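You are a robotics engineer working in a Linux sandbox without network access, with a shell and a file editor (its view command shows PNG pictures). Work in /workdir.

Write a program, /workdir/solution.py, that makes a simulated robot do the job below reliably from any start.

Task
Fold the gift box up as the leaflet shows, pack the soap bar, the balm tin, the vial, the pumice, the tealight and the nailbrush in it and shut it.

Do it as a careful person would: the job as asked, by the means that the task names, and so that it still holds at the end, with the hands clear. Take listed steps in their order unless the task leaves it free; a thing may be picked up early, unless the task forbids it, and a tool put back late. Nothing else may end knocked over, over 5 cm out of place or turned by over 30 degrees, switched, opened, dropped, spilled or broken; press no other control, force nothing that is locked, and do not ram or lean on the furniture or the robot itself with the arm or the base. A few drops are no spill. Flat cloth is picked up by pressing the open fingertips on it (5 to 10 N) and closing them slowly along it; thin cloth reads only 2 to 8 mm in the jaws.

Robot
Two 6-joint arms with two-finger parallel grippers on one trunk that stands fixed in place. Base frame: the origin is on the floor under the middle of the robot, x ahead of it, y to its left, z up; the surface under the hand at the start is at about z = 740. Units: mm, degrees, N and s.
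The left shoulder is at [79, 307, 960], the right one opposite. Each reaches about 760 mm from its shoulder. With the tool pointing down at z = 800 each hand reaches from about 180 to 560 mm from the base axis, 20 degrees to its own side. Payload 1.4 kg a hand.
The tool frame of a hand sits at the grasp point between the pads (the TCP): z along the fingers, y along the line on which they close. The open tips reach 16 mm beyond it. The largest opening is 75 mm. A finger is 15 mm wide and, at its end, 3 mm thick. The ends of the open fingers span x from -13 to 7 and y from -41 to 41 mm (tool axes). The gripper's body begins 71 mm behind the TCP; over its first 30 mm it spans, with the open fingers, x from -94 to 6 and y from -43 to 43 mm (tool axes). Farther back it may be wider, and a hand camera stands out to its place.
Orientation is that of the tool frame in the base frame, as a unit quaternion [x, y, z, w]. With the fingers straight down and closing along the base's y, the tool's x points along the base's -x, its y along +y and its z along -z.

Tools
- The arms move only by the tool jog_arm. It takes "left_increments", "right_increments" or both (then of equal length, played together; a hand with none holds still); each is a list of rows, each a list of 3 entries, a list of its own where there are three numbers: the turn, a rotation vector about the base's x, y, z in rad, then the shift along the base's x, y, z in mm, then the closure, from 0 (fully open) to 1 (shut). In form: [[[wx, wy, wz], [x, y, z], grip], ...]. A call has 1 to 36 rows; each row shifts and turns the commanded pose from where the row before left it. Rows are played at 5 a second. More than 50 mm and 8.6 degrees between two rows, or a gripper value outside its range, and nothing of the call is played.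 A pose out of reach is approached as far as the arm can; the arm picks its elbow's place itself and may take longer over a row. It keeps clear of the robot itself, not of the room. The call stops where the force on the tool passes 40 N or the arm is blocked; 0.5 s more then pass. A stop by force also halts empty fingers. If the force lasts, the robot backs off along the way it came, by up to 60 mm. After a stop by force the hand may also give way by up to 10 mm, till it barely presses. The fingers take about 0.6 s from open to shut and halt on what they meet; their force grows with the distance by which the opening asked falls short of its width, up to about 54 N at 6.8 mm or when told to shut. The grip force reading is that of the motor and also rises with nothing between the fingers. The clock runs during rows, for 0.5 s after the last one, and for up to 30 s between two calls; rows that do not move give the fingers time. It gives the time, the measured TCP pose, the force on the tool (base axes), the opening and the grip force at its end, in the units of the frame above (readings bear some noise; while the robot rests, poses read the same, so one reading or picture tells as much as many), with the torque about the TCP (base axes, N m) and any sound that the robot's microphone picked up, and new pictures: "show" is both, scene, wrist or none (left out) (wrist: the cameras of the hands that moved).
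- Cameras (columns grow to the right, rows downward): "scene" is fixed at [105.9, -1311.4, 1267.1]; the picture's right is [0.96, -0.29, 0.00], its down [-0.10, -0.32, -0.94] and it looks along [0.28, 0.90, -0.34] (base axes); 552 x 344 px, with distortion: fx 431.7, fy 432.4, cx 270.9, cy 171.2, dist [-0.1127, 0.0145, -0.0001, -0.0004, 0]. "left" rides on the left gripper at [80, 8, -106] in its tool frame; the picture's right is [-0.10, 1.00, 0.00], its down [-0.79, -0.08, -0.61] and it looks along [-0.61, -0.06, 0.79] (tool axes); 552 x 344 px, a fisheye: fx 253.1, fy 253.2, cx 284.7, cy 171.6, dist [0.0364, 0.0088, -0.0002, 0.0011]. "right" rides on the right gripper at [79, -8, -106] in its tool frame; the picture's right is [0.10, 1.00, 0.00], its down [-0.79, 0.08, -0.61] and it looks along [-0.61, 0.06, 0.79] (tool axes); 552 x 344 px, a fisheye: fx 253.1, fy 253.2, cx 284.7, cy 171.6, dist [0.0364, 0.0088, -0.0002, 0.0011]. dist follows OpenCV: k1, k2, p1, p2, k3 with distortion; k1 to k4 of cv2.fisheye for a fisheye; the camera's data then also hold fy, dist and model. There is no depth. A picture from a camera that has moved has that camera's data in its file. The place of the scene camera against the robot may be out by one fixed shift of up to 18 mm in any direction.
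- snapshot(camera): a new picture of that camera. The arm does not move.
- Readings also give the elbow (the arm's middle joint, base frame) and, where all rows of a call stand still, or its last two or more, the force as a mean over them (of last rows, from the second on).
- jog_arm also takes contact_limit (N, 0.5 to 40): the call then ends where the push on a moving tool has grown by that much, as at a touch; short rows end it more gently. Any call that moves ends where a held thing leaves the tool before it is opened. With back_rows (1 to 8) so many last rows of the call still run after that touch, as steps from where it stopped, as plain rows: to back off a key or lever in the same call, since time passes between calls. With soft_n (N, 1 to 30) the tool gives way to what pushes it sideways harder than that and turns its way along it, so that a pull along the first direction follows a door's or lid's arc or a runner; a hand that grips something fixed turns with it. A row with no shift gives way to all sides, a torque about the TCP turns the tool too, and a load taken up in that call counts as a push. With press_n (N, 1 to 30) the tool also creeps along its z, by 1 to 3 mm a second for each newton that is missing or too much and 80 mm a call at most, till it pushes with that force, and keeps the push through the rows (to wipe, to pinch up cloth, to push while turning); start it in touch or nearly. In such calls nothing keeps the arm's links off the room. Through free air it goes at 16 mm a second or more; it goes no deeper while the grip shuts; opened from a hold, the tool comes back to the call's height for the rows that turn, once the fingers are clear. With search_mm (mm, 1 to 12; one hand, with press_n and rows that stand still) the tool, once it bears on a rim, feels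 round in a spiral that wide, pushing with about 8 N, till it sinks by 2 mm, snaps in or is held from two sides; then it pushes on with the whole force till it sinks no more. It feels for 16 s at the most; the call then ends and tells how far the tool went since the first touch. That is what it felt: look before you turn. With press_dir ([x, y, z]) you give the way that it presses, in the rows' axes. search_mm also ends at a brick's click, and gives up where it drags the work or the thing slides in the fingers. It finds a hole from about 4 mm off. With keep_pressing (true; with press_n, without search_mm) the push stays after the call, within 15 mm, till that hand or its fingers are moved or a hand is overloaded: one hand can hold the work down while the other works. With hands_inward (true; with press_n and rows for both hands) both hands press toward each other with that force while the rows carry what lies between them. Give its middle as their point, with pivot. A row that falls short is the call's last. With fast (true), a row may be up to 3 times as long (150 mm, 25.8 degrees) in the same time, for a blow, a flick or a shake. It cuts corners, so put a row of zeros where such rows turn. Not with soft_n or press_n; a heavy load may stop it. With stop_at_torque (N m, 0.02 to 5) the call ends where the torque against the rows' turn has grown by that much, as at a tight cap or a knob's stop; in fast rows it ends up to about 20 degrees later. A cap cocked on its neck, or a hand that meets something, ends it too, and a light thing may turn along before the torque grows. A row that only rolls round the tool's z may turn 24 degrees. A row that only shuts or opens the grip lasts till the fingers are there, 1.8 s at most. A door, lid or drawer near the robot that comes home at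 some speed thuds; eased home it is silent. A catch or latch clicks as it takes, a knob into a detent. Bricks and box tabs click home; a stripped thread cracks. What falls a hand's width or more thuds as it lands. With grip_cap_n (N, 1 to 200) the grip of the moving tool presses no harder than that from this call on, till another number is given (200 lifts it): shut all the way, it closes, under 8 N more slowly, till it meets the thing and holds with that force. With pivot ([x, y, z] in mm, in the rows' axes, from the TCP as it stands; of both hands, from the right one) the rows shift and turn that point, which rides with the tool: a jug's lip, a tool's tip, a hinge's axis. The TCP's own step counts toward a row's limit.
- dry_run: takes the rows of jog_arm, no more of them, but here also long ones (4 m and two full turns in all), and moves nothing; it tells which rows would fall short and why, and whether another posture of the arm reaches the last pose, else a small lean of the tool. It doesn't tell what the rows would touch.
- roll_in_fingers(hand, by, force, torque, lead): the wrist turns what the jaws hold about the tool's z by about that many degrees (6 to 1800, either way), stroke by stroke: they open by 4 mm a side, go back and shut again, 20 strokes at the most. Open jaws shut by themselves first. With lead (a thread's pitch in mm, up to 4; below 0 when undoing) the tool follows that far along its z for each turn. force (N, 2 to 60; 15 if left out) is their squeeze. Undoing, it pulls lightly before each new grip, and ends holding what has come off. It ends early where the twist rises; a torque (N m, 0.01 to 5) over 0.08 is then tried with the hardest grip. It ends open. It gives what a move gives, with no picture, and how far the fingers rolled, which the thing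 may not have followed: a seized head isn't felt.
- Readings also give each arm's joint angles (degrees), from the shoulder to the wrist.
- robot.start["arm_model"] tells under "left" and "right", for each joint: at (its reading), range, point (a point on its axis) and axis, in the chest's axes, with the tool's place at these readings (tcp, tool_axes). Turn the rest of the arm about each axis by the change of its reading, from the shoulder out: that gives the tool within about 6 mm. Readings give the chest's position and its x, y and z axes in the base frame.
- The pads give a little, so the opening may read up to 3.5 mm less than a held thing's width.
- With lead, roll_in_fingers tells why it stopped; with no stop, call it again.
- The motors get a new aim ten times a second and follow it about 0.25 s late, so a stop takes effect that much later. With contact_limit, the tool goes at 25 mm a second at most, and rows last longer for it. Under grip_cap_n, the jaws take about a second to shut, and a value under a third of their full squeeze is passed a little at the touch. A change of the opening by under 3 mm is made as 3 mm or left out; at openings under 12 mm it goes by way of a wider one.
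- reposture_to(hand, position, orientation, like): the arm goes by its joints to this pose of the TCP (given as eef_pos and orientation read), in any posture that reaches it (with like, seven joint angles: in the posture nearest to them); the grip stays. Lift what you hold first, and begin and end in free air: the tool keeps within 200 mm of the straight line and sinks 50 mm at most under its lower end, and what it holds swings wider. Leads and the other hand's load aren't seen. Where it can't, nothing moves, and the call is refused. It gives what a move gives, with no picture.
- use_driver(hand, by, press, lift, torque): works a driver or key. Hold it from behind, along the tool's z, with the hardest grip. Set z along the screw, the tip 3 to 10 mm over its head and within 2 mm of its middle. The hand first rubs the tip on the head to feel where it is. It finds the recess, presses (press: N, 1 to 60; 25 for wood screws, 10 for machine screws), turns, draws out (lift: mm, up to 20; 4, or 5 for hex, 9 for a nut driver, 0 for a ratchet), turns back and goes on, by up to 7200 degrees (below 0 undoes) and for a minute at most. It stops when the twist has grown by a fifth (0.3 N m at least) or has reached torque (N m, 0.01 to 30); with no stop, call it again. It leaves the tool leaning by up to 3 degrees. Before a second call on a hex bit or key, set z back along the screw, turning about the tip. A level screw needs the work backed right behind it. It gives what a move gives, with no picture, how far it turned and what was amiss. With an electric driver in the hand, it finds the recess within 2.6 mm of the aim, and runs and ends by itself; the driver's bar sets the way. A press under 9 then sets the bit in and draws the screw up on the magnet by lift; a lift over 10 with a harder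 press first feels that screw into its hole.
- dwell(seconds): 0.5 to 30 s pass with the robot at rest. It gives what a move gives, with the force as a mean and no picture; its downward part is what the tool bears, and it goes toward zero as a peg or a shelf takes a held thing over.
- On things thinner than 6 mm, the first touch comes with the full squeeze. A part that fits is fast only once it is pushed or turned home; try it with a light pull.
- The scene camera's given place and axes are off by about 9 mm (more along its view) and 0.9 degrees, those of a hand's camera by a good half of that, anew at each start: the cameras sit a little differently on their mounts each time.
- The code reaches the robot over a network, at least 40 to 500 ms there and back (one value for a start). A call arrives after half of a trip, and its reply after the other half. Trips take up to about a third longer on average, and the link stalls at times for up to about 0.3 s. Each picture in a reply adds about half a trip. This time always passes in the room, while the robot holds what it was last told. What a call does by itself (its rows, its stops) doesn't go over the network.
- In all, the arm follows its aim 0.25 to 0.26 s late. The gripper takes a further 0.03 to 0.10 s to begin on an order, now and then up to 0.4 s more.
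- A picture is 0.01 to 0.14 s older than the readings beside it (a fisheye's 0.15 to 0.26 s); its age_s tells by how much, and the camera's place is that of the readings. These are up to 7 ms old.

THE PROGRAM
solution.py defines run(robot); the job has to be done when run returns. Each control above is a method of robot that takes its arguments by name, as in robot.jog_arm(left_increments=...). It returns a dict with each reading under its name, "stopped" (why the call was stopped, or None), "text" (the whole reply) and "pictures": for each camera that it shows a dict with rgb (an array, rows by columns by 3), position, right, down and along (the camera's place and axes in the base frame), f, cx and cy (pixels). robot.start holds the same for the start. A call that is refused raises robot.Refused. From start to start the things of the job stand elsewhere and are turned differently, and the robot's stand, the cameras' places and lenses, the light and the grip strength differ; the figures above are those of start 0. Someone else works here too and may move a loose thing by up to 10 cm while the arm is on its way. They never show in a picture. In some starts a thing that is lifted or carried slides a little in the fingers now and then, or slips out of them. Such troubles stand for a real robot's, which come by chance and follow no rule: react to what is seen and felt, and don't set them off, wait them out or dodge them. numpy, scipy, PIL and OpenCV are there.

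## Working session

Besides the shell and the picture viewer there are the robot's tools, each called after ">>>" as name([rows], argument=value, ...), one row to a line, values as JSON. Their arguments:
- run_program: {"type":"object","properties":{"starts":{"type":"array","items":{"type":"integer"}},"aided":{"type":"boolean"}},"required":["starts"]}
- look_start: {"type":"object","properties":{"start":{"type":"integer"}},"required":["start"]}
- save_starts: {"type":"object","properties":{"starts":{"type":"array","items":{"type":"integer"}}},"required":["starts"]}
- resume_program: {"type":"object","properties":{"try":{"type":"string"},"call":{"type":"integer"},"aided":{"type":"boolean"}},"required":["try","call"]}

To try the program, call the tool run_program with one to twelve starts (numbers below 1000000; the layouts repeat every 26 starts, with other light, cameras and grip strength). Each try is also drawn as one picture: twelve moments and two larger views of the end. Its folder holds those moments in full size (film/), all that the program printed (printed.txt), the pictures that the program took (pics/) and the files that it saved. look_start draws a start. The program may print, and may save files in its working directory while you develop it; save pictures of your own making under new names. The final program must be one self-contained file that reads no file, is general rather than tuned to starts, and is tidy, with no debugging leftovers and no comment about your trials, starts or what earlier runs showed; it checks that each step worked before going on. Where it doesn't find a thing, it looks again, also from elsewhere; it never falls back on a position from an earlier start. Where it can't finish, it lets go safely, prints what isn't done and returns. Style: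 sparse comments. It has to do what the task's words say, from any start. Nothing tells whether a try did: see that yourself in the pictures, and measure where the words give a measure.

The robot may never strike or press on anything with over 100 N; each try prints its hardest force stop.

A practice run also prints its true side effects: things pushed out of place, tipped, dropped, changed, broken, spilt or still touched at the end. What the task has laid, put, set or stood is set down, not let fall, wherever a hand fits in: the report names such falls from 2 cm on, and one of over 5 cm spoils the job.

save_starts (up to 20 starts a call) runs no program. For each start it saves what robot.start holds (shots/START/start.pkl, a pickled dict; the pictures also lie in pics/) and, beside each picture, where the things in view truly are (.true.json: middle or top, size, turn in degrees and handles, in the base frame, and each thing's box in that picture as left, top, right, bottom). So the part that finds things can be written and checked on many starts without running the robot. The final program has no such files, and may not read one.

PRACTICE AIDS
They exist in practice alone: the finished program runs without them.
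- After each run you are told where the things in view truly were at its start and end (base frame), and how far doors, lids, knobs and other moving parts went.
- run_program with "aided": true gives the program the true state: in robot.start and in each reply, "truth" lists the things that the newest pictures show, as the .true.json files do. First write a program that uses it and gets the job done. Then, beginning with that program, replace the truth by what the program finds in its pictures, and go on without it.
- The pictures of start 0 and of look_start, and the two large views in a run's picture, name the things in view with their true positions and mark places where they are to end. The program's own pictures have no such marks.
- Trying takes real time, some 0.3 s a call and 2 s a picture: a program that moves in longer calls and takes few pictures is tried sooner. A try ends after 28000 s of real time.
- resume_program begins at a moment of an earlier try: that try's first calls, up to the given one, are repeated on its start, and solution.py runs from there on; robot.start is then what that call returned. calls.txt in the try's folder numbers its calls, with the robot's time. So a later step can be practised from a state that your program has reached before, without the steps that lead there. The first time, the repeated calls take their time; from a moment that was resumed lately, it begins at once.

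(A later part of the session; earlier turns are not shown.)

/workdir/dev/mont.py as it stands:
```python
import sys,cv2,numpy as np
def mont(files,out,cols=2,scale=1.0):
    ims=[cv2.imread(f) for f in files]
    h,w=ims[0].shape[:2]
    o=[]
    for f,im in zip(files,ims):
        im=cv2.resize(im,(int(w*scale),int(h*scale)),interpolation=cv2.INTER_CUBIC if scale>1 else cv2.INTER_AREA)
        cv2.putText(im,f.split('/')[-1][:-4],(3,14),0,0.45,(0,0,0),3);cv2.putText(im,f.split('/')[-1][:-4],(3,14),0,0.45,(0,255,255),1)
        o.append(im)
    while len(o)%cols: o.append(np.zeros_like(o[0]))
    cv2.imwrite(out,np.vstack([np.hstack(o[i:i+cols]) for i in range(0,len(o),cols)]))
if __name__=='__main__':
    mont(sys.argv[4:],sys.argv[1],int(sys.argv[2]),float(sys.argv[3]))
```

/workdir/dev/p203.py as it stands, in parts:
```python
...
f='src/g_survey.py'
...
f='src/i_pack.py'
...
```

View /workdir/tmp/m089a.png

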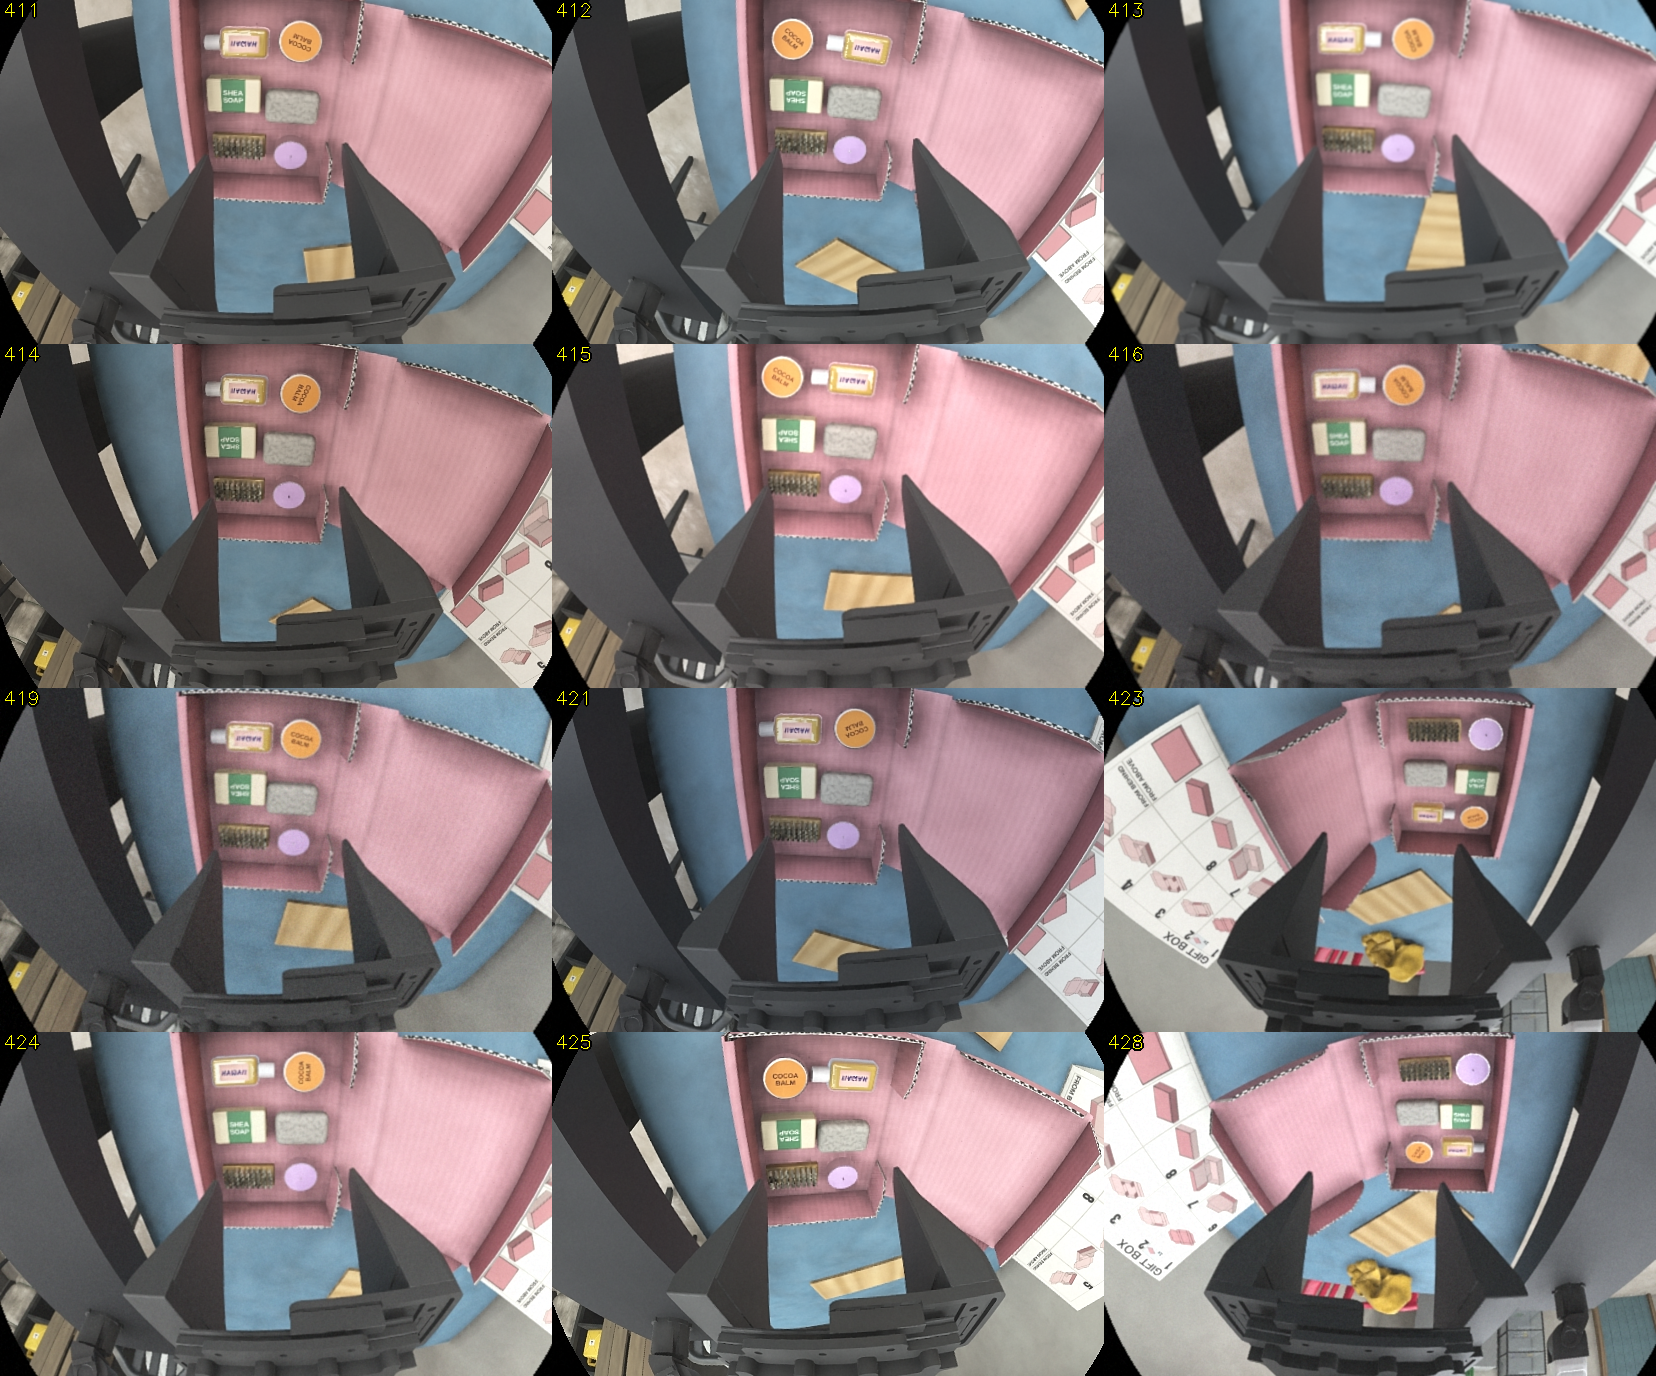

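View /workdir/tmp/m089b.png

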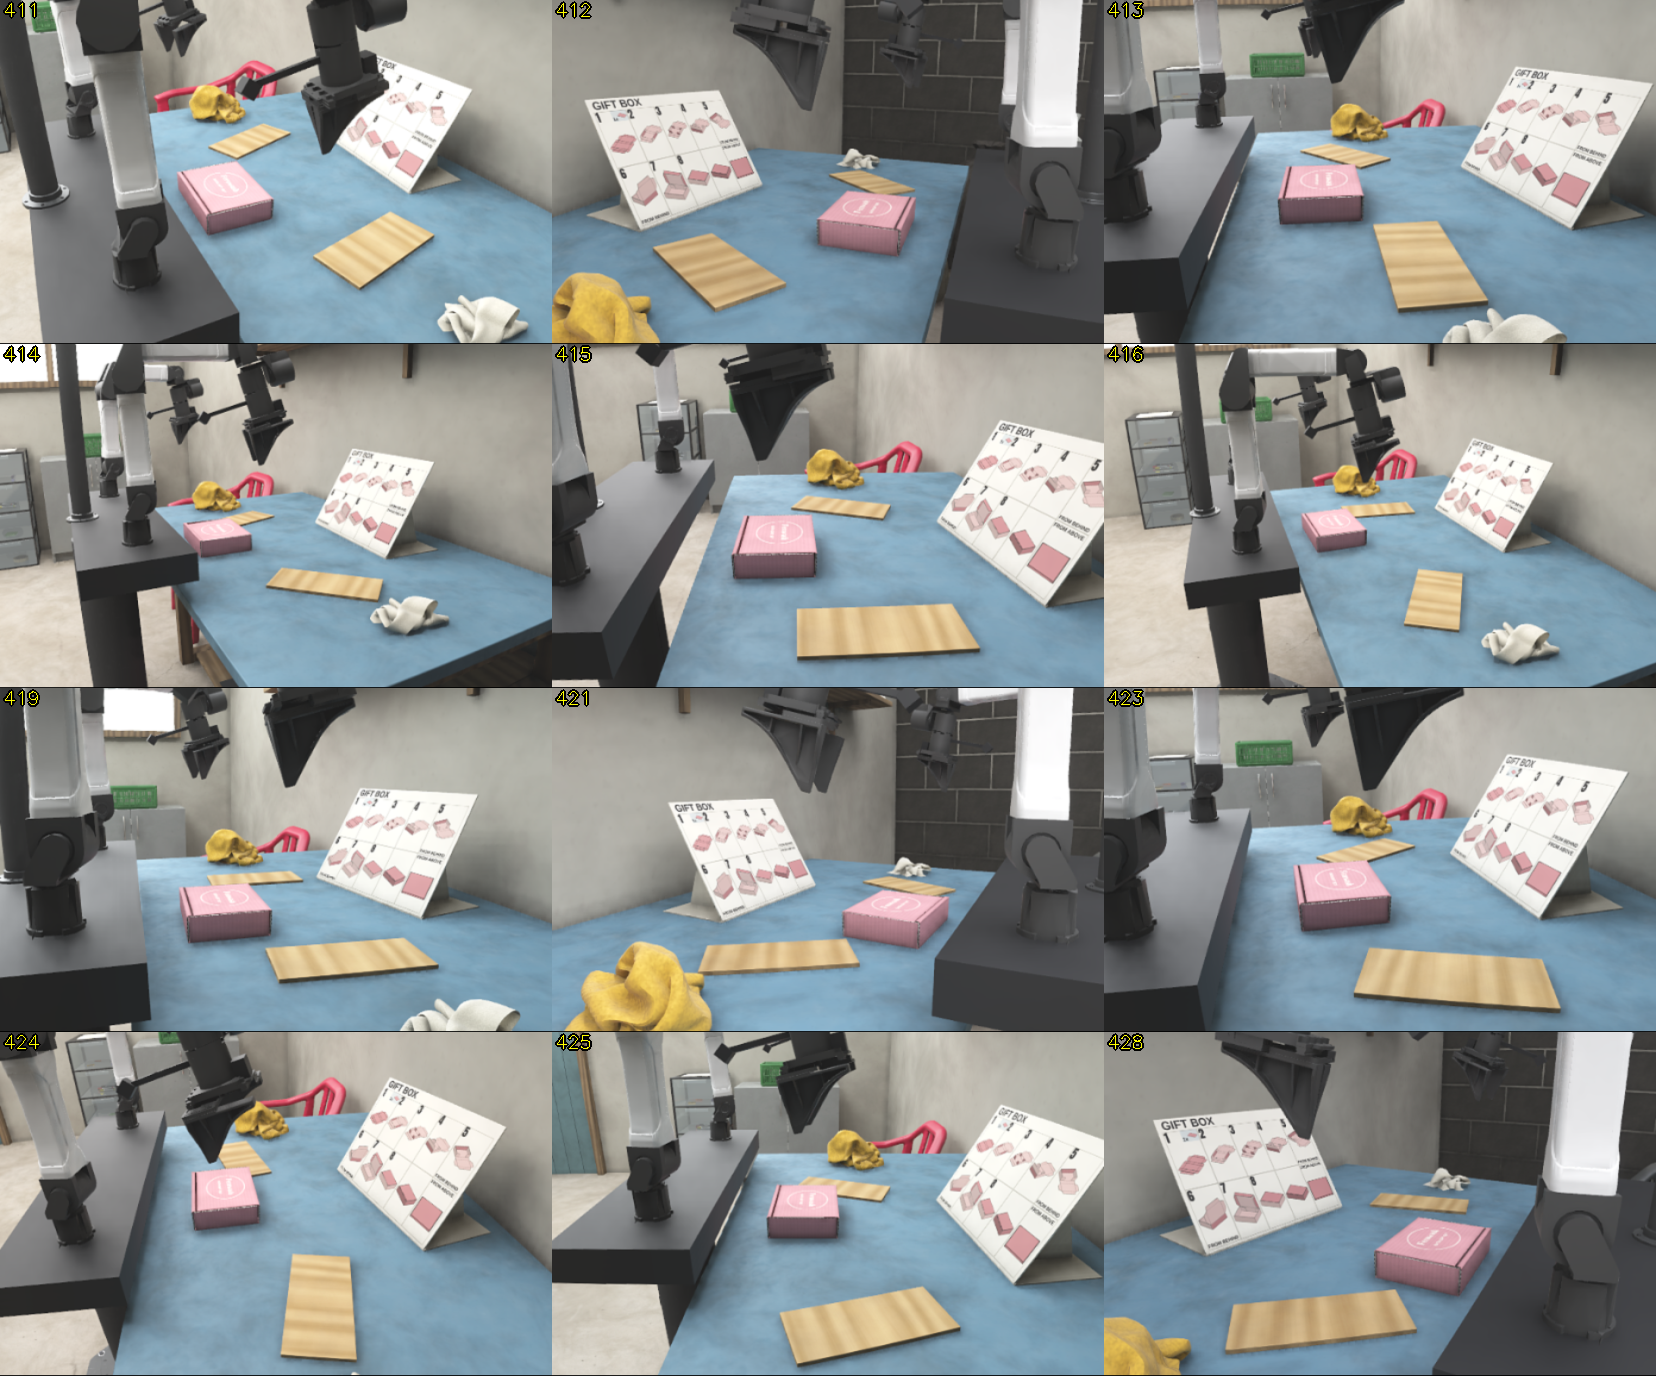

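View /workdir/runs/089_start414/film.png

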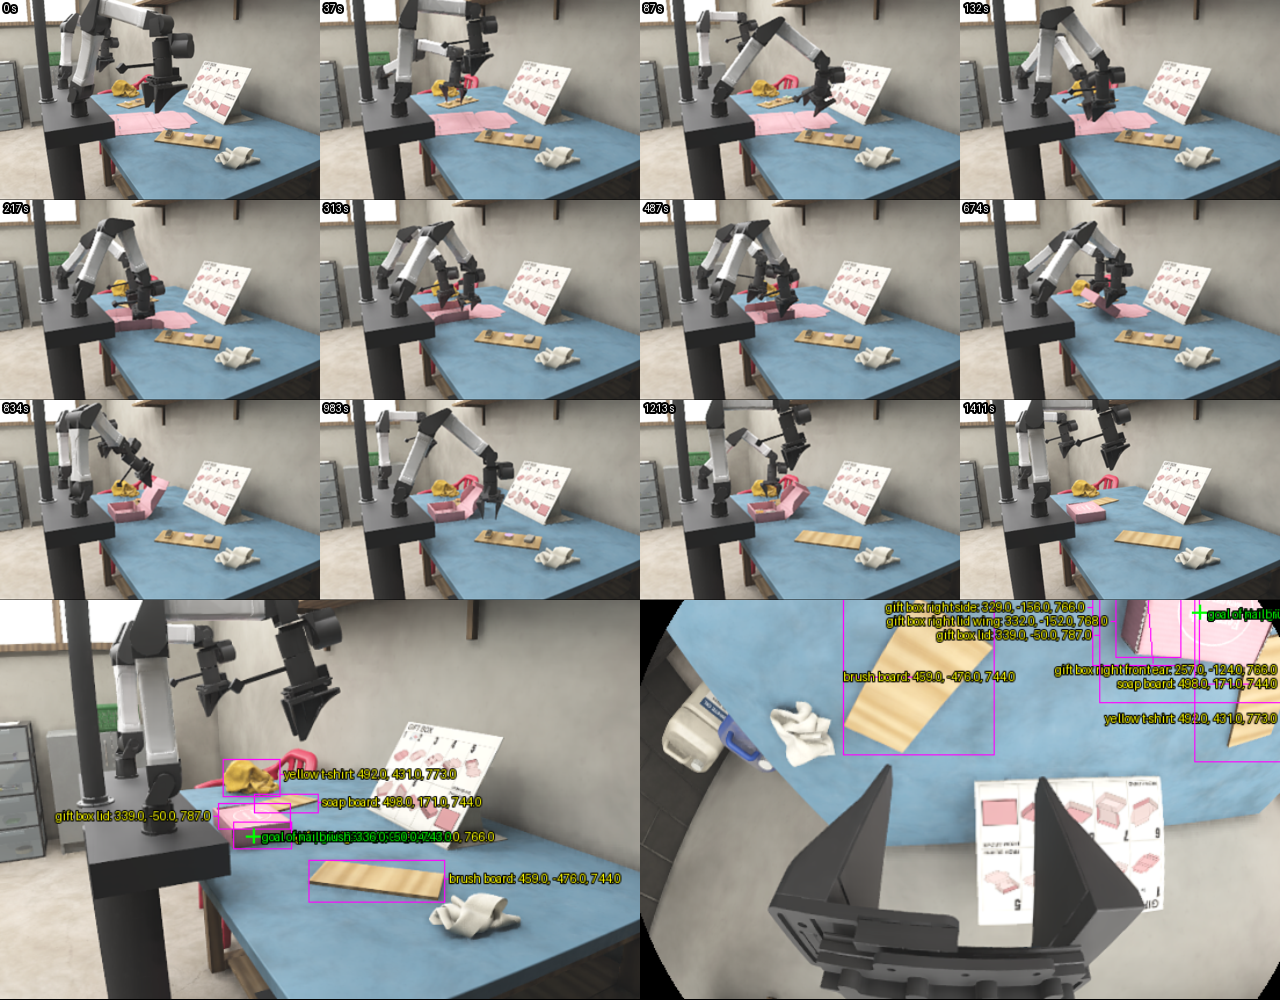

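```bash
cd /workdir && python - <<'E'
import glob
for d in sorted(glob.glob('runs/08[89]_start*')):
    fs=[f.split('/')[-1][:-4] for f in sorted(glob.glob(d+'/pics/*.png')) if 'scene' not in f]
    print(d[-3:],len(fs),' '.join(f[:3]+f[4].upper() for f in fs[-32:]))
E
python dev/mont.py tmp/e414.png 2 1.4 $(ls runs/089_start414/pics/*.png | grep -v scene | tail -1) $(ls runs/089_start416/pics/*.png | grep -v scene | tail -1)
grep -n "def " src/i*.py src/j*.py | head -80
```

```text
391 54 134L 160R 179L 207R 235L 251R 289R 304R 318R 338R 360R 381L 405R 408R 411R 426R 429R 432R 451R 454R 457R 473R 477L 480L 498L 501L 504L 523L 527L 530L 545L 585R
392 60 257L 274R 307R 323R 337R 356R 377R 401L 424R 427R 430R 448R 451R 454R 470R 473R 476R 480R 483R 501R 504R 508R 512L 515L 533L 537L 540L 559L 562L 566L 585L 624R
394 56 165R 183L 201R 227R 253L 269R 306R 321R 336R 356R 378R 399L 421L 426R 429R 447R 450R 454R 473R 476R 480R 498R 502L 506L 524L 527L 530L 550L 553L 556L 576L 613L
396 58 227R 253R 274L 292L 327L 341L 356R 373L 395R 416L 438L 442R 446R 459R 462R 465R 485R 488R 491R 508R 512L 515L 534L 537L 540L 558L 561L 564L 584L 587L 604L 642L
400 56 178L 196R 221R 241L 258R 297R 312R 326R 345R 366R 388L 411R 414R 417R 436R 439R 442R 462R 465R 468R 485R 489L 492L 510L 513L 516L 532L 535L 538L 554L 557L 596R
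401 58 214R 241R 267L 283R 323R 338R 353R 373L 394R 415L 439R 442R 445R 465R 468R 471R 474R 477R 497R 500R 503R 523R 527L 530L 550L 553L 556L 575L 578L 581L 597L 635L
404 56 164R 193L 209R 236R 263L 281R 319R 334R 346R 367R 388R 410L 433R 436R 439R 459R 462R 465R 484R 487R 490R 506R 510L 513L 532L 535L 538L 556L 560L 563L 581L 621R
405 56 180L 207R 226L 243R 281R 296R 312R 332R 348R 369R 391L 413L 417R 420R 439R 442R 445R 464R 467R 470R 489R 493L 496L 513L 516L 519L 538L 542L 545L 560L 563L 601L
407 61 267L 307L 321L 334R 354R 367R 389R 410L 434R 437R 440R 458R 461R 464R 467R 470R 488R 491R 494R 497R 500R 518R 522L 525L 544L 547L 550L 569L 572L 575L 592L 632L
408 57 199L 217R 242R 268L 285R 320R 335R 349R 366R 387R 409L 432R 435R 438R 458R 461R 464R 482R 485R 488R 506R 510L 513L 527L 530L 533L 550L 553L 556L 570L 573L 613R
409 56 164R 192L 208R 235R 264L 281L 316L 330L 345R 365R 386R 408L 430L 434R 437R 456R 459R 462R 479R 482R 485R 502R 506L 509L 528L 531L 534L 554L 557L 560L 577L 615L
410 57 193R 214L 234R 260R 288L 304R 343R 358R 372R 391R 412R 433L 457R 460R 463R 480R 483R 486R 504R 507R 510R 525R 530L 533L 550L 553L 557L 577L 580L 583L 601L 639R
411 63 318L 331R 351L 373R 394L 417L 421R 424R 444R 447R 450R 461R 464R 467R 485R 488R 491R 508R 511R 530R 534L 537L 557L 560L 563L 583L 586L 589L 609L 612L 631L 669L
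412 56 169R 196L 212R 237R 263L 280R 315R 330R 346R 365R 387R 408L 431R 435R 438R 451R 455R 458R 475R 479R 482R 499R 503L 507L 523L 526L 529L 549L 552L 555L 570L 608R
413 56 169R 189L 207R 233R 261L 278R 314R 329R 343R 365R 386R 408L 430L 434R 437R 457R 460R 463R 480R 483R 486R 503R 507L 510L 526L 529L 532L 552L 555L 558L 578L 615L
414 58 211R 239R 266L 283R 321R 336R 348R 366R 388R 410L 433R 436R 440R 456R 459R 463R 477R 480R 483R 501R 505L 508L 528L 531L 534L 537L 540L 560L 563L 566L 584L 622R
415 59 231R 257L 273L 308L 322L 335R 356L 377R 399L 421L 425R 428R 440R 443R 446R 465R 468R 471R 490R 493R 496R 513R 517L 520L 538L 541L 544L 560L 564L 567L 585L 624L
416 62 266R 302R 317R 331R 352R 373R 396L 419R 422R 425R 443R 446R 449R 467R 470R 473R 483R 486R 489R 509R 513L 516L 536L 539L 542L 561L 564L 567L 583L 586L 603L 641R
419 66 375R 399R 420L 443L 447R 450R 470R 473R 476R 479R 482R 501R 504R 507R 510R 526R 529R 532R 535R 552R 555R 558R 562L 565L 585L 588L 591L 609L 612L 615L 632L 670L
421 66 379R 400L 424R 427R 430R 450R 453R 456R 459R 462R 472R 475R 478R 481R 501R 504R 507R 510R 513R 529R 532R 536L 539L 554L 557L 560L 578L 581L 584L 587L 606L 643L
423 60 265R 274R 312R 327L 338R 356R 377R 398L 420L 425R 428R 431R 434R 450R 453R 456R 475R 478R 481R 498R 502L 505L 520L 524L 527L 542L 545L 548L 562L 583R 586R 623R
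424 62 309R 324R 339R 358R 379R 401L 424R 427R 430R 449R 452R 455R 458R 462R 478R 481R 484R 488R 491R 510R 513R 517R 521L 524L 542L 546L 549L 566L 569L 572L 588L 626R
425 59 251L 268R 283R 316R 331R 347R 367R 388R 410L 434R 437R 440R 457R 461R 464R 483R 487R 490R 509R 514L 517L 536L 539L 543L 553L 556L 559L 579L 582L 585L 604L 644R
428 63 316R 331R 343R 363R 384R 406L 429L 433R 436R 454R 457R 460R 476R 479R 482R 485R 488R 506R 510L 513L 529L 532L 535L 552L 555L 558L 561L 564L 584L 587L 600R 637R
src/i_pack.py:11:def around(thing, at, heading, lean, tilt, width):
src/i_pack.py:19:    def __init__(self, robot):
src/i_pack.py:24:    def slots(self, name):
src/i_pack.py:34:    def finger_room(self, aim, name):
src/i_pack.py:39:    def withdrawn(self, arm, aim, mm, **changes):
src/i_pack.py:44:    def plan_carry(self, arm, name, goals, ways):
src/i_pack.py:52:        def room(aim, lift):
src/i_pack.py:68:    def set_down(self, arm, name, aim, size):
src/i_pack.py:86:    def carry(self, arm, name, take, put, size):
src/i_pack.py:125:    def lies_well(self, name):
src/i_pack.py:132:    def look_in_box(self, arm):
src/i_pack.py:136:    def pack(self, name):
src/j_job.py:7:    def attempt(self, act):
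src/j_job.py:16:    def repeat(self, act, done, look=None, tries=4):
src/j_job.py:27:    def near_first(self):
src/j_job.py:30:    def look_at_side(self, s):
src/j_job.py:36:    def look_at_tray(self, arm=None, **loose):
src/j_job.py:40:    def look_at_lid(self, arm=None, **loose):
src/j_job.py:44:    def where_room(self, x, steps, look, enough=7, slack=25):
src/j_job.py:50:    def with_either(self, method):
src/j_job.py:53:    def raise_sides(self):
src/j_job.py:58:    def fold_ears(self):
src/j_job.py:59:        def fold(job, s, e):
src/j_job.py:68:    def hold_still(self, arm):
src/j_job.py:72:    def bend_front(self):
src/j_job.py:76:    def fold_front(self):
src/j_job.py:77:        def look():
src/j_job.py:85:    def bend_back(self):
src/j_job.py:89:    def raise_back(self):
src/j_job.py:93:    def fold_wings(self):
src/j_job.py:99:    def fold_flap(self):
src/j_job.py:103:    def pack_all(self):
src/j_job.py:113:    def shut(self):
src/j_job.py:114:        def turned():
src/j_job.py:117:        def act():
src/j_job.py:127:    def stand_clear(self):
```

View /workdir/tmp/e414.png

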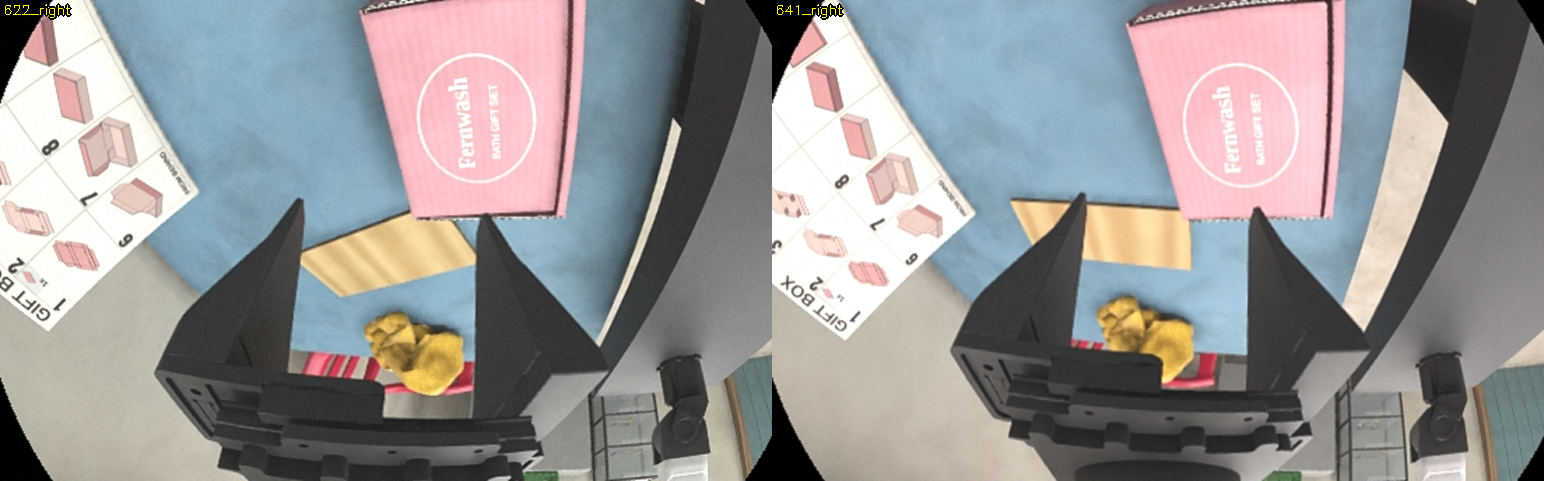

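```bash
cd /workdir && P=runs/089_start && python dev/mont.py tmp/slip.png 4 0.75 ${P}411/pics/{447,450,461,464}_right.png ${P}416/pics/{470,473,483,486}_right.png ${P}421/pics/{459,462,472,475}_right.png ${P}425/pics/{539,543,553,556}_left.png && sed -n 86,175p src/i_pack.py
```

```text
    def carry(self, arm, name, take, put, size):
        """Take a thing if it still lies where it was seen, and set it down; after trouble on the way it is put back."""
        thing, before = THINGS[name], self.spots[name]
        self.travel(arm, self.withdrawn(arm, take, 70))
        if name not in self.spot_things(arm, self.photograph(arm), before.at, 60):
            hidden, self.hidden_at = np.linalg.norm(before.at - self.hidden_at) < 12, before.at
            if not hidden:
                return
        shift = rz(-self.box[2]) @ (self.spots[name].at - before.at)
        if np.linalg.norm(shift) > 15 or thing.long > thing.wide and abs(wrap(self.spots[name].turn - before.turn, 180)) > 10:
            return
        take = take._replace(at=take.at + shift)
        self.move(arm, [raised(take, 28)], 12, rest=1)
        self.settle(arm)
        self.move(arm, [take], 6, rest=1)
        self.tell("around " + name, arm, take.point)
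        if self.lag(arm, take)[2] > 6:
            raise Trouble(f"the fingers come down on top of the {name}")
        self.move(arm, [take._replace(grip=SHUT)], rest=6, grip_cap_n=14)
        self.tell("gripped", arm, take.point)
        on_its_side = abs(arm.width - thing.high) < 2.5
        size = thing.high if on_its_side else size
        self.expect(arm, size - 7, size + 4, "the " + name)
        del self.blocks[name]
        try:
            self.move(arm, [raised(take, 28, grip=SHUT), self.withdrawn(arm, take, 75, grip=SHUT)], 10, rest=2)
            self.tell("lifted", arm, take.point)
            self.set_down(arm, name, put, size)
        except Trouble:
            self.lost.add(name)
            if size - 7 < arm.width < size + 4:
                p, R = self.to_box(*arm.true_chain(arm.goal)[:2])
                with suppress(Trouble):
                    self.move(arm, [self.withdrawn(arm, Aim(p * (1, 1, 0), R, np.zeros(3), SHUT), max(120, p[2] + 20))], 8, rest=2)
                self.set_down(arm, name, take, size)
            raise
        self.move(arm, [raised(put, 28)], 6)
        self.move(arm, [self.withdrawn(arm, put, 85)], 16)

    def lies_well(self, name):
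        """Whether a thing is in the tray and leaves room for the flap and the wings."""
        thing, spot = THINGS[name], self.spots[name]
        at, R = self.to_box(spot.at, rz(spot.turn))
        half = np.abs(R[:2, :2]) @ (thing.long, thing.wide) / 2 if thing.long > thing.wide else thing.wide / 2
        return (at[:2] - half > (-63, -95)).all() and (at[:2] + half < (76, 95)).all()

    def look_in_box(self, arm):
        self.look(arm, vec(15, 0, 15), {"back": 6, "lid": 6}, 270)
        return self.spot_things(arm, self.shots[-1].pic, self.to_world(np.zeros(3))[0], 100)

    def pack(self, name):
        arm = self.nearest_arm(self.spots[name].at)
        self.park(self.other(arm))
        if self.upset:
            self.look_in_box(arm)
        spot = self.spots[name]
        if name not in self.look_for_things(arm, spot.at, 230, 120)[0]:
            self.search([name], spot.at)
            return
        for slot in self.slots(name):
            if self.lies_well(name) and np.linalg.norm((self.to_box(self.spots[name].at)[0] - slot)[:2]) < 15:
                self.packed[name] = slot
                return
        round_one = THINGS[name].long == THINGS[name].wide
        room, take, put, size = self.plan_carry(arm, name, [(slot, (0, -25, 25) if round_one else (0,)) for slot in self.slots(name)], (0,))
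        inside = take is not None
        if not inside:
            near = [vec(*(board.at + rz(board.turn)[:2, 0] * k), BOARD_TOP) for board in self.boards for k in (-80, -40, 0, 40, 80)]
            near = [p for p in near if all(np.linalg.norm(p - s.at) > 70 for s in self.spots.values())]
            near = sorted(near, key=lambda p: np.linalg.norm(p[:2] - (400, 280 * arm.side)))[:2]
            goals = [(self.to_box(p)[0], heading(p - arm.points[0]) - self.box[2] + vec(0, -30, 30)) for p in near]
            room, take, put, size = self.plan_carry(arm, name, goals, (0, 90)) if goals else (0, None, None, None)
        self.note(arm, (room, put and put.at, None))
        self.need(arm, room)
        self.carry(arm, name, take, put, size)
        if inside and self.in_tray(self.spots[name].at) and name in self.look_in_box(arm) and self.lies_well(name):
            self.packed[name] = put.at
```

View /workdir/tmp/slip.png

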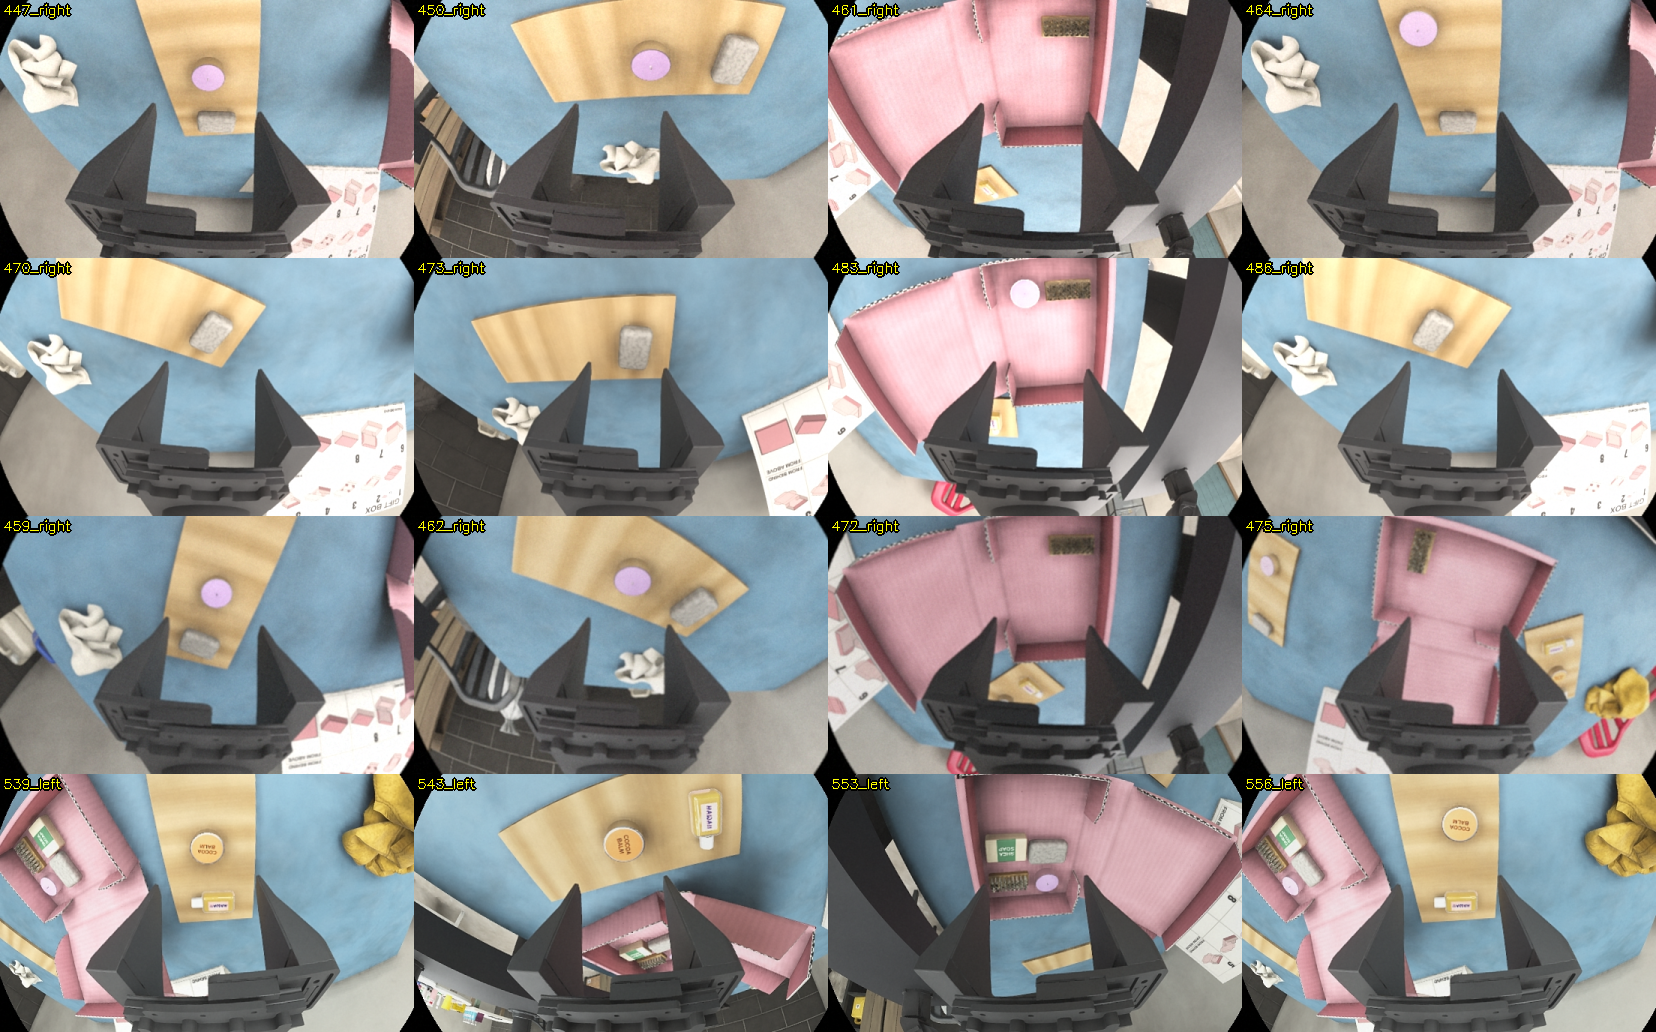

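```bash
cd /workdir && python - <<'E'
import glob
for d in sorted(glob.glob('runs/08[89]_start*')):
    n=[int(f.split('/')[-1][:3]) for f in sorted(glob.glob(d+'/pics/*.png')) if 'scene' not in f]
    first=next(i for i in range(1,len(n)-1) if n[i]>380 and n[i]-n[i-1]<=5)
    gaps=[(a,b) for a,b in zip(n[first:-2],n[first+1:-1]) if b-a>=8]
    print(d[-3:],len(gaps),gaps)
E
P=runs/089_start; python dev/mont.py tmp/slip2.png 4 0.75 ${P}415/pics/{425,428,440,443}_right.png ${P}419/pics/{450,470,473,476,479,482,501,504,507,510,526,529,532,535,552,555}_right.png ${P}423/pics/{548_left,562_left,583_right,586_right}.png
```

```text
391 6 [(411, 426), (432, 451), (457, 473), (480, 498), (504, 523), (530, 545)]
392 6 [(430, 448), (454, 470), (483, 501), (515, 533), (540, 559), (566, 585)]
394 6 [(429, 447), (454, 473), (480, 498), (506, 524), (530, 550), (556, 576)]
396 7 [(446, 459), (465, 485), (491, 508), (515, 534), (540, 558), (564, 584), (587, 604)]
400 6 [(417, 436), (442, 462), (468, 485), (492, 510), (516, 532), (538, 554)]
401 6 [(445, 465), (477, 497), (503, 523), (530, 550), (556, 575), (581, 597)]
404 6 [(439, 459), (465, 484), (490, 506), (513, 532), (538, 556), (563, 581)]
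405 6 [(420, 439), (445, 464), (470, 489), (496, 513), (519, 538), (545, 560)]
407 6 [(440, 458), (470, 488), (500, 518), (525, 544), (550, 569), (575, 592)]
408 6 [(438, 458), (464, 482), (488, 506), (513, 527), (533, 550), (556, 570)]
409 6 [(437, 456), (462, 479), (485, 502), (509, 528), (534, 554), (560, 577)]
410 6 [(463, 480), (486, 504), (510, 525), (533, 550), (557, 577), (583, 601)]
411 9 [(424, 444), (450, 461), (467, 485), (491, 508), (511, 530), (537, 557), (563, 583), (589, 609), (612, 631)]
412 6 [(438, 451), (458, 475), (482, 499), (507, 523), (529, 549), (555, 570)]
413 6 [(437, 457), (463, 480), (486, 503), (510, 526), (532, 552), (558, 578)]
414 6 [(440, 456), (463, 477), (483, 501), (508, 528), (540, 560), (566, 584)]
415 7 [(428, 440), (446, 465), (471, 490), (496, 513), (520, 538), (544, 560), (567, 585)]
416 8 [(425, 443), (449, 467), (473, 483), (489, 509), (516, 536), (542, 561), (567, 583), (586, 603)]
419 7 [(450, 470), (482, 501), (510, 526), (535, 552), (565, 585), (591, 609), (615, 632)]
421 7 [(430, 450), (462, 472), (481, 501), (513, 529), (539, 554), (560, 578), (587, 606)]
423 7 [(434, 450), (456, 475), (481, 498), (505, 520), (527, 542), (548, 562), (562, 583)]
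424 6 [(430, 449), (462, 478), (491, 510), (524, 542), (549, 566), (572, 588)]
425 7 [(440, 457), (464, 483), (490, 509), (517, 536), (543, 553), (559, 579), (585, 604)]
428 7 [(436, 454), (460, 476), (488, 506), (513, 529), (535, 552), (564, 584), (587, 600)]
```

View /workdir/tmp/slip2.png

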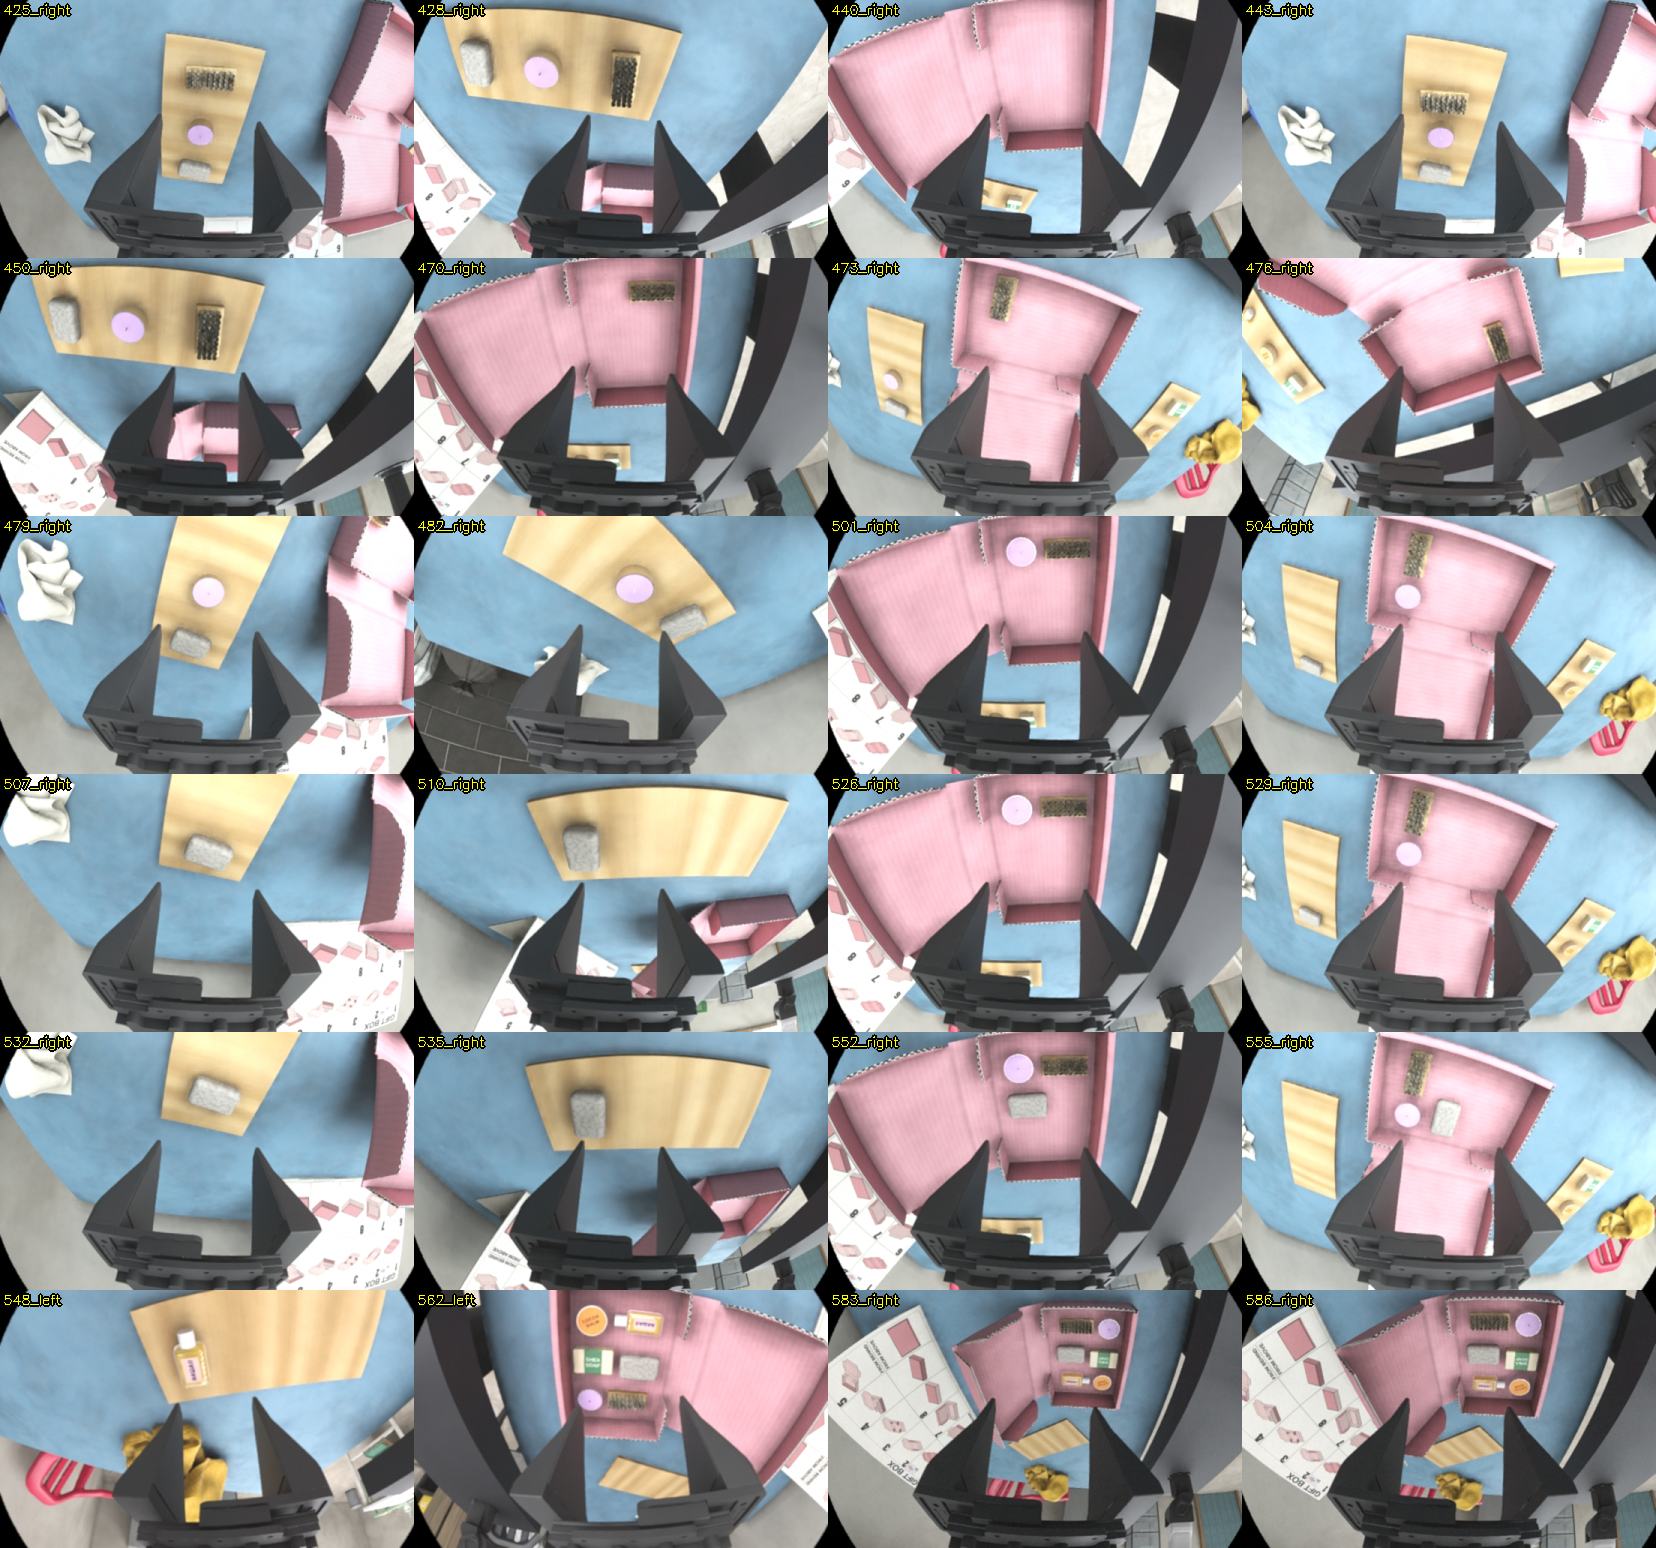

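```bash
cd /workdir && P=runs/089_start; python dev/mont.py tmp/slip3.png 4 0.75 runs/088_start396/pics/{564,584,587,604}_left.png ${P}411/pics/{491,508,511,530}_right.png ${P}411/pics/{589,609,612,631}_left.png ${P}416/pics/{567,583,586,603}_left.png ${P}428/pics/{564_left,584_left,587_left,600_right}.png; sed -n 103,135p src/j_job.py; grep -n "def shut_lid" -A48 src/h*.py | head -90
```

```text
    def pack_all(self):
        """A thing that gives trouble has further turns after the others."""
        for name in 3 * sorted(THINGS, key=lambda n: (self.spots[n].at[1] > 0, self.spots[n].at[0])):
            if name not in self.packed:
                with suppress(Trouble):
                    self.repeat(partial(self.pack, name), lambda failed: name in self.packed or isinstance(failed, Missing))
        if len(self.packed) < len(THINGS):
            raise Trouble("not in the box: " + ", ".join(name for name in THINGS if name not in self.packed))
        self.blocks = {key: block for key, block in self.blocks.items() if key not in THINGS}

    def shut(self):
        def turned():
            return self.angles["back"] + self.angles["lid"]

        def act():
            if self.taken and turned() < 140:
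                self.look_at_lid(back=15, lid=15, flap=25)
                if self.angles["flap"] < 55:
                    self.where_room(340, self.with_either(Job.bend_flap), self.look_at_lid)
                    self.look_at_lid(back=20, lid=20, flap=15)
            self.where_room(340, self.with_either(Job.shut_lid), self.look_at_lid, 4)

        self.repeat(act, lambda failed: turned() > (175 if failed else 170), partial(self.look_at_lid, back=35, lid=35, flap=15), 5)

    def stand_clear(self):
        for arm in self.arms.values():
            try:
                self.park(arm)
            except Trouble:
                self.back_off()


STEPS = {
504:    def shut_lid(self, arm):
505-        """Draw the lid over with one finger, pinch the flap in with the other, and press the lid home."""
506-        sprung, start, s = self.angles, min(165, self.angles["back"] + self.angles["lid"]), arm.side
507-        upright = max(start + 1, min(157, start + 1.22 * (90 - sprung["back"])))
508-
509-        def push(a, f, v, slant, least, width=72, gap=0, slope=None):
510-            """The rear finger on the lid, which has turned by a in all; the fingers point down at a slope."""
511-            back = np.interp(a, (start, upright), (sprung["back"], 90))
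512-            shape = self.shape(back=back, lid=a - back)
513-            Q, t = fold_frames(shape)["lid"]
514-            slope = max(least, slope) if slope else np.interp(a, (60, 90, 103, 142, 157), (62, 52, 40, 38, 85))
515-            R = ry(slope) @ rz(-s * slant * np.interp(a, (142, 157), (1, 0))) @ np.array([(0, s, 0), (0, 0, s), (1, 0, 0)]).T
516-            over = np.interp(a, (103, 142), (16, 28))
517-            point, u = (vec(-0.5, s * width / 2, 16 - over), 270.5) if a < 142 else (vec(-0.5, s * width / 2, 16), 270.5 - over)
518-            down = np.interp(a, (start, start + 30, start + 45), (0.5, 1, 3)) * np.interp(a, (120, 150), (1, 0)) * (gap == 0)
519-            at = Q @ vec(u, s * v, 0) + t + R @ (0, s * min(8, gap), min(0, 8 - gap))
520-            return Aim(at, R, point, closure(width), f * Q[:, 2] - down * Q[:, 0], shape)
521-
522-        def pinch(a, flap, f, *option):
523-            """Both fingertips equally far from the flap's crease, so that neither has to slide."""
524-            slope = max(option[2], 270 - a - flap / 2)
525-            return push(a, f, *option, 27 * sin(flap) / sin(flap + a + slope - 270), slope=slope)._replace(push=-f * UP)
526-
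527-        held = np.linspace(start, 105, 7) if start < 90 else [start]
528-        free = [a for a in (112, 122, 132, 142, 150) if a > held[-1] + 3] + [157]
529-
530-        def outline(*option):
531-            return [push(start, 0, *option, gap=60), *[push(a, 2, *option) for a in (*held, *free[-3:])],
532-                    pinch(169, 140, 3, *option), push(180, 15, *option)]
533-
534-        def above(aim):
535-            return self.lag(arm, aim)[2]
536-
537-        def tucked(flap):
538-            self.insist(arm, [over], 5, rest=1)
539-            aims = [pinch(157, a, 1.8, *option) for a in (55, 75, 95, flap)] + [pinch(a, flap, 2.2, *option) for a in (163, 169)]
540-            self.insist(arm, aims[:4], 4, rest=1, grip_cap_n=25)
541-            self.tell("pinched", arm, aims[3].point)
542-            for stage in aims[4:], [pinch(169, flap + 15, 4, *option)]:
543-                self.insist(arm, stage, 4, rest=2)
544-                self.tell("low", arm, stage[-1].point)
545-                if above(stage[-1]) < 7:
546-                    return True
547-            self.insist(arm, [pinch(155, flap, 1, *option)], 5)
548-
549-        def pressed_home():
550-            """A flap that has gone down outside the wall holds the lid up."""
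551-            self.insist(arm, [push(169, 2, *option, 34, slope=72)], 5, rest=2, grip_cap_n=200)
552-            self.tell("eased", arm, push(169, 2, *option, 34, slope=72).point)
```

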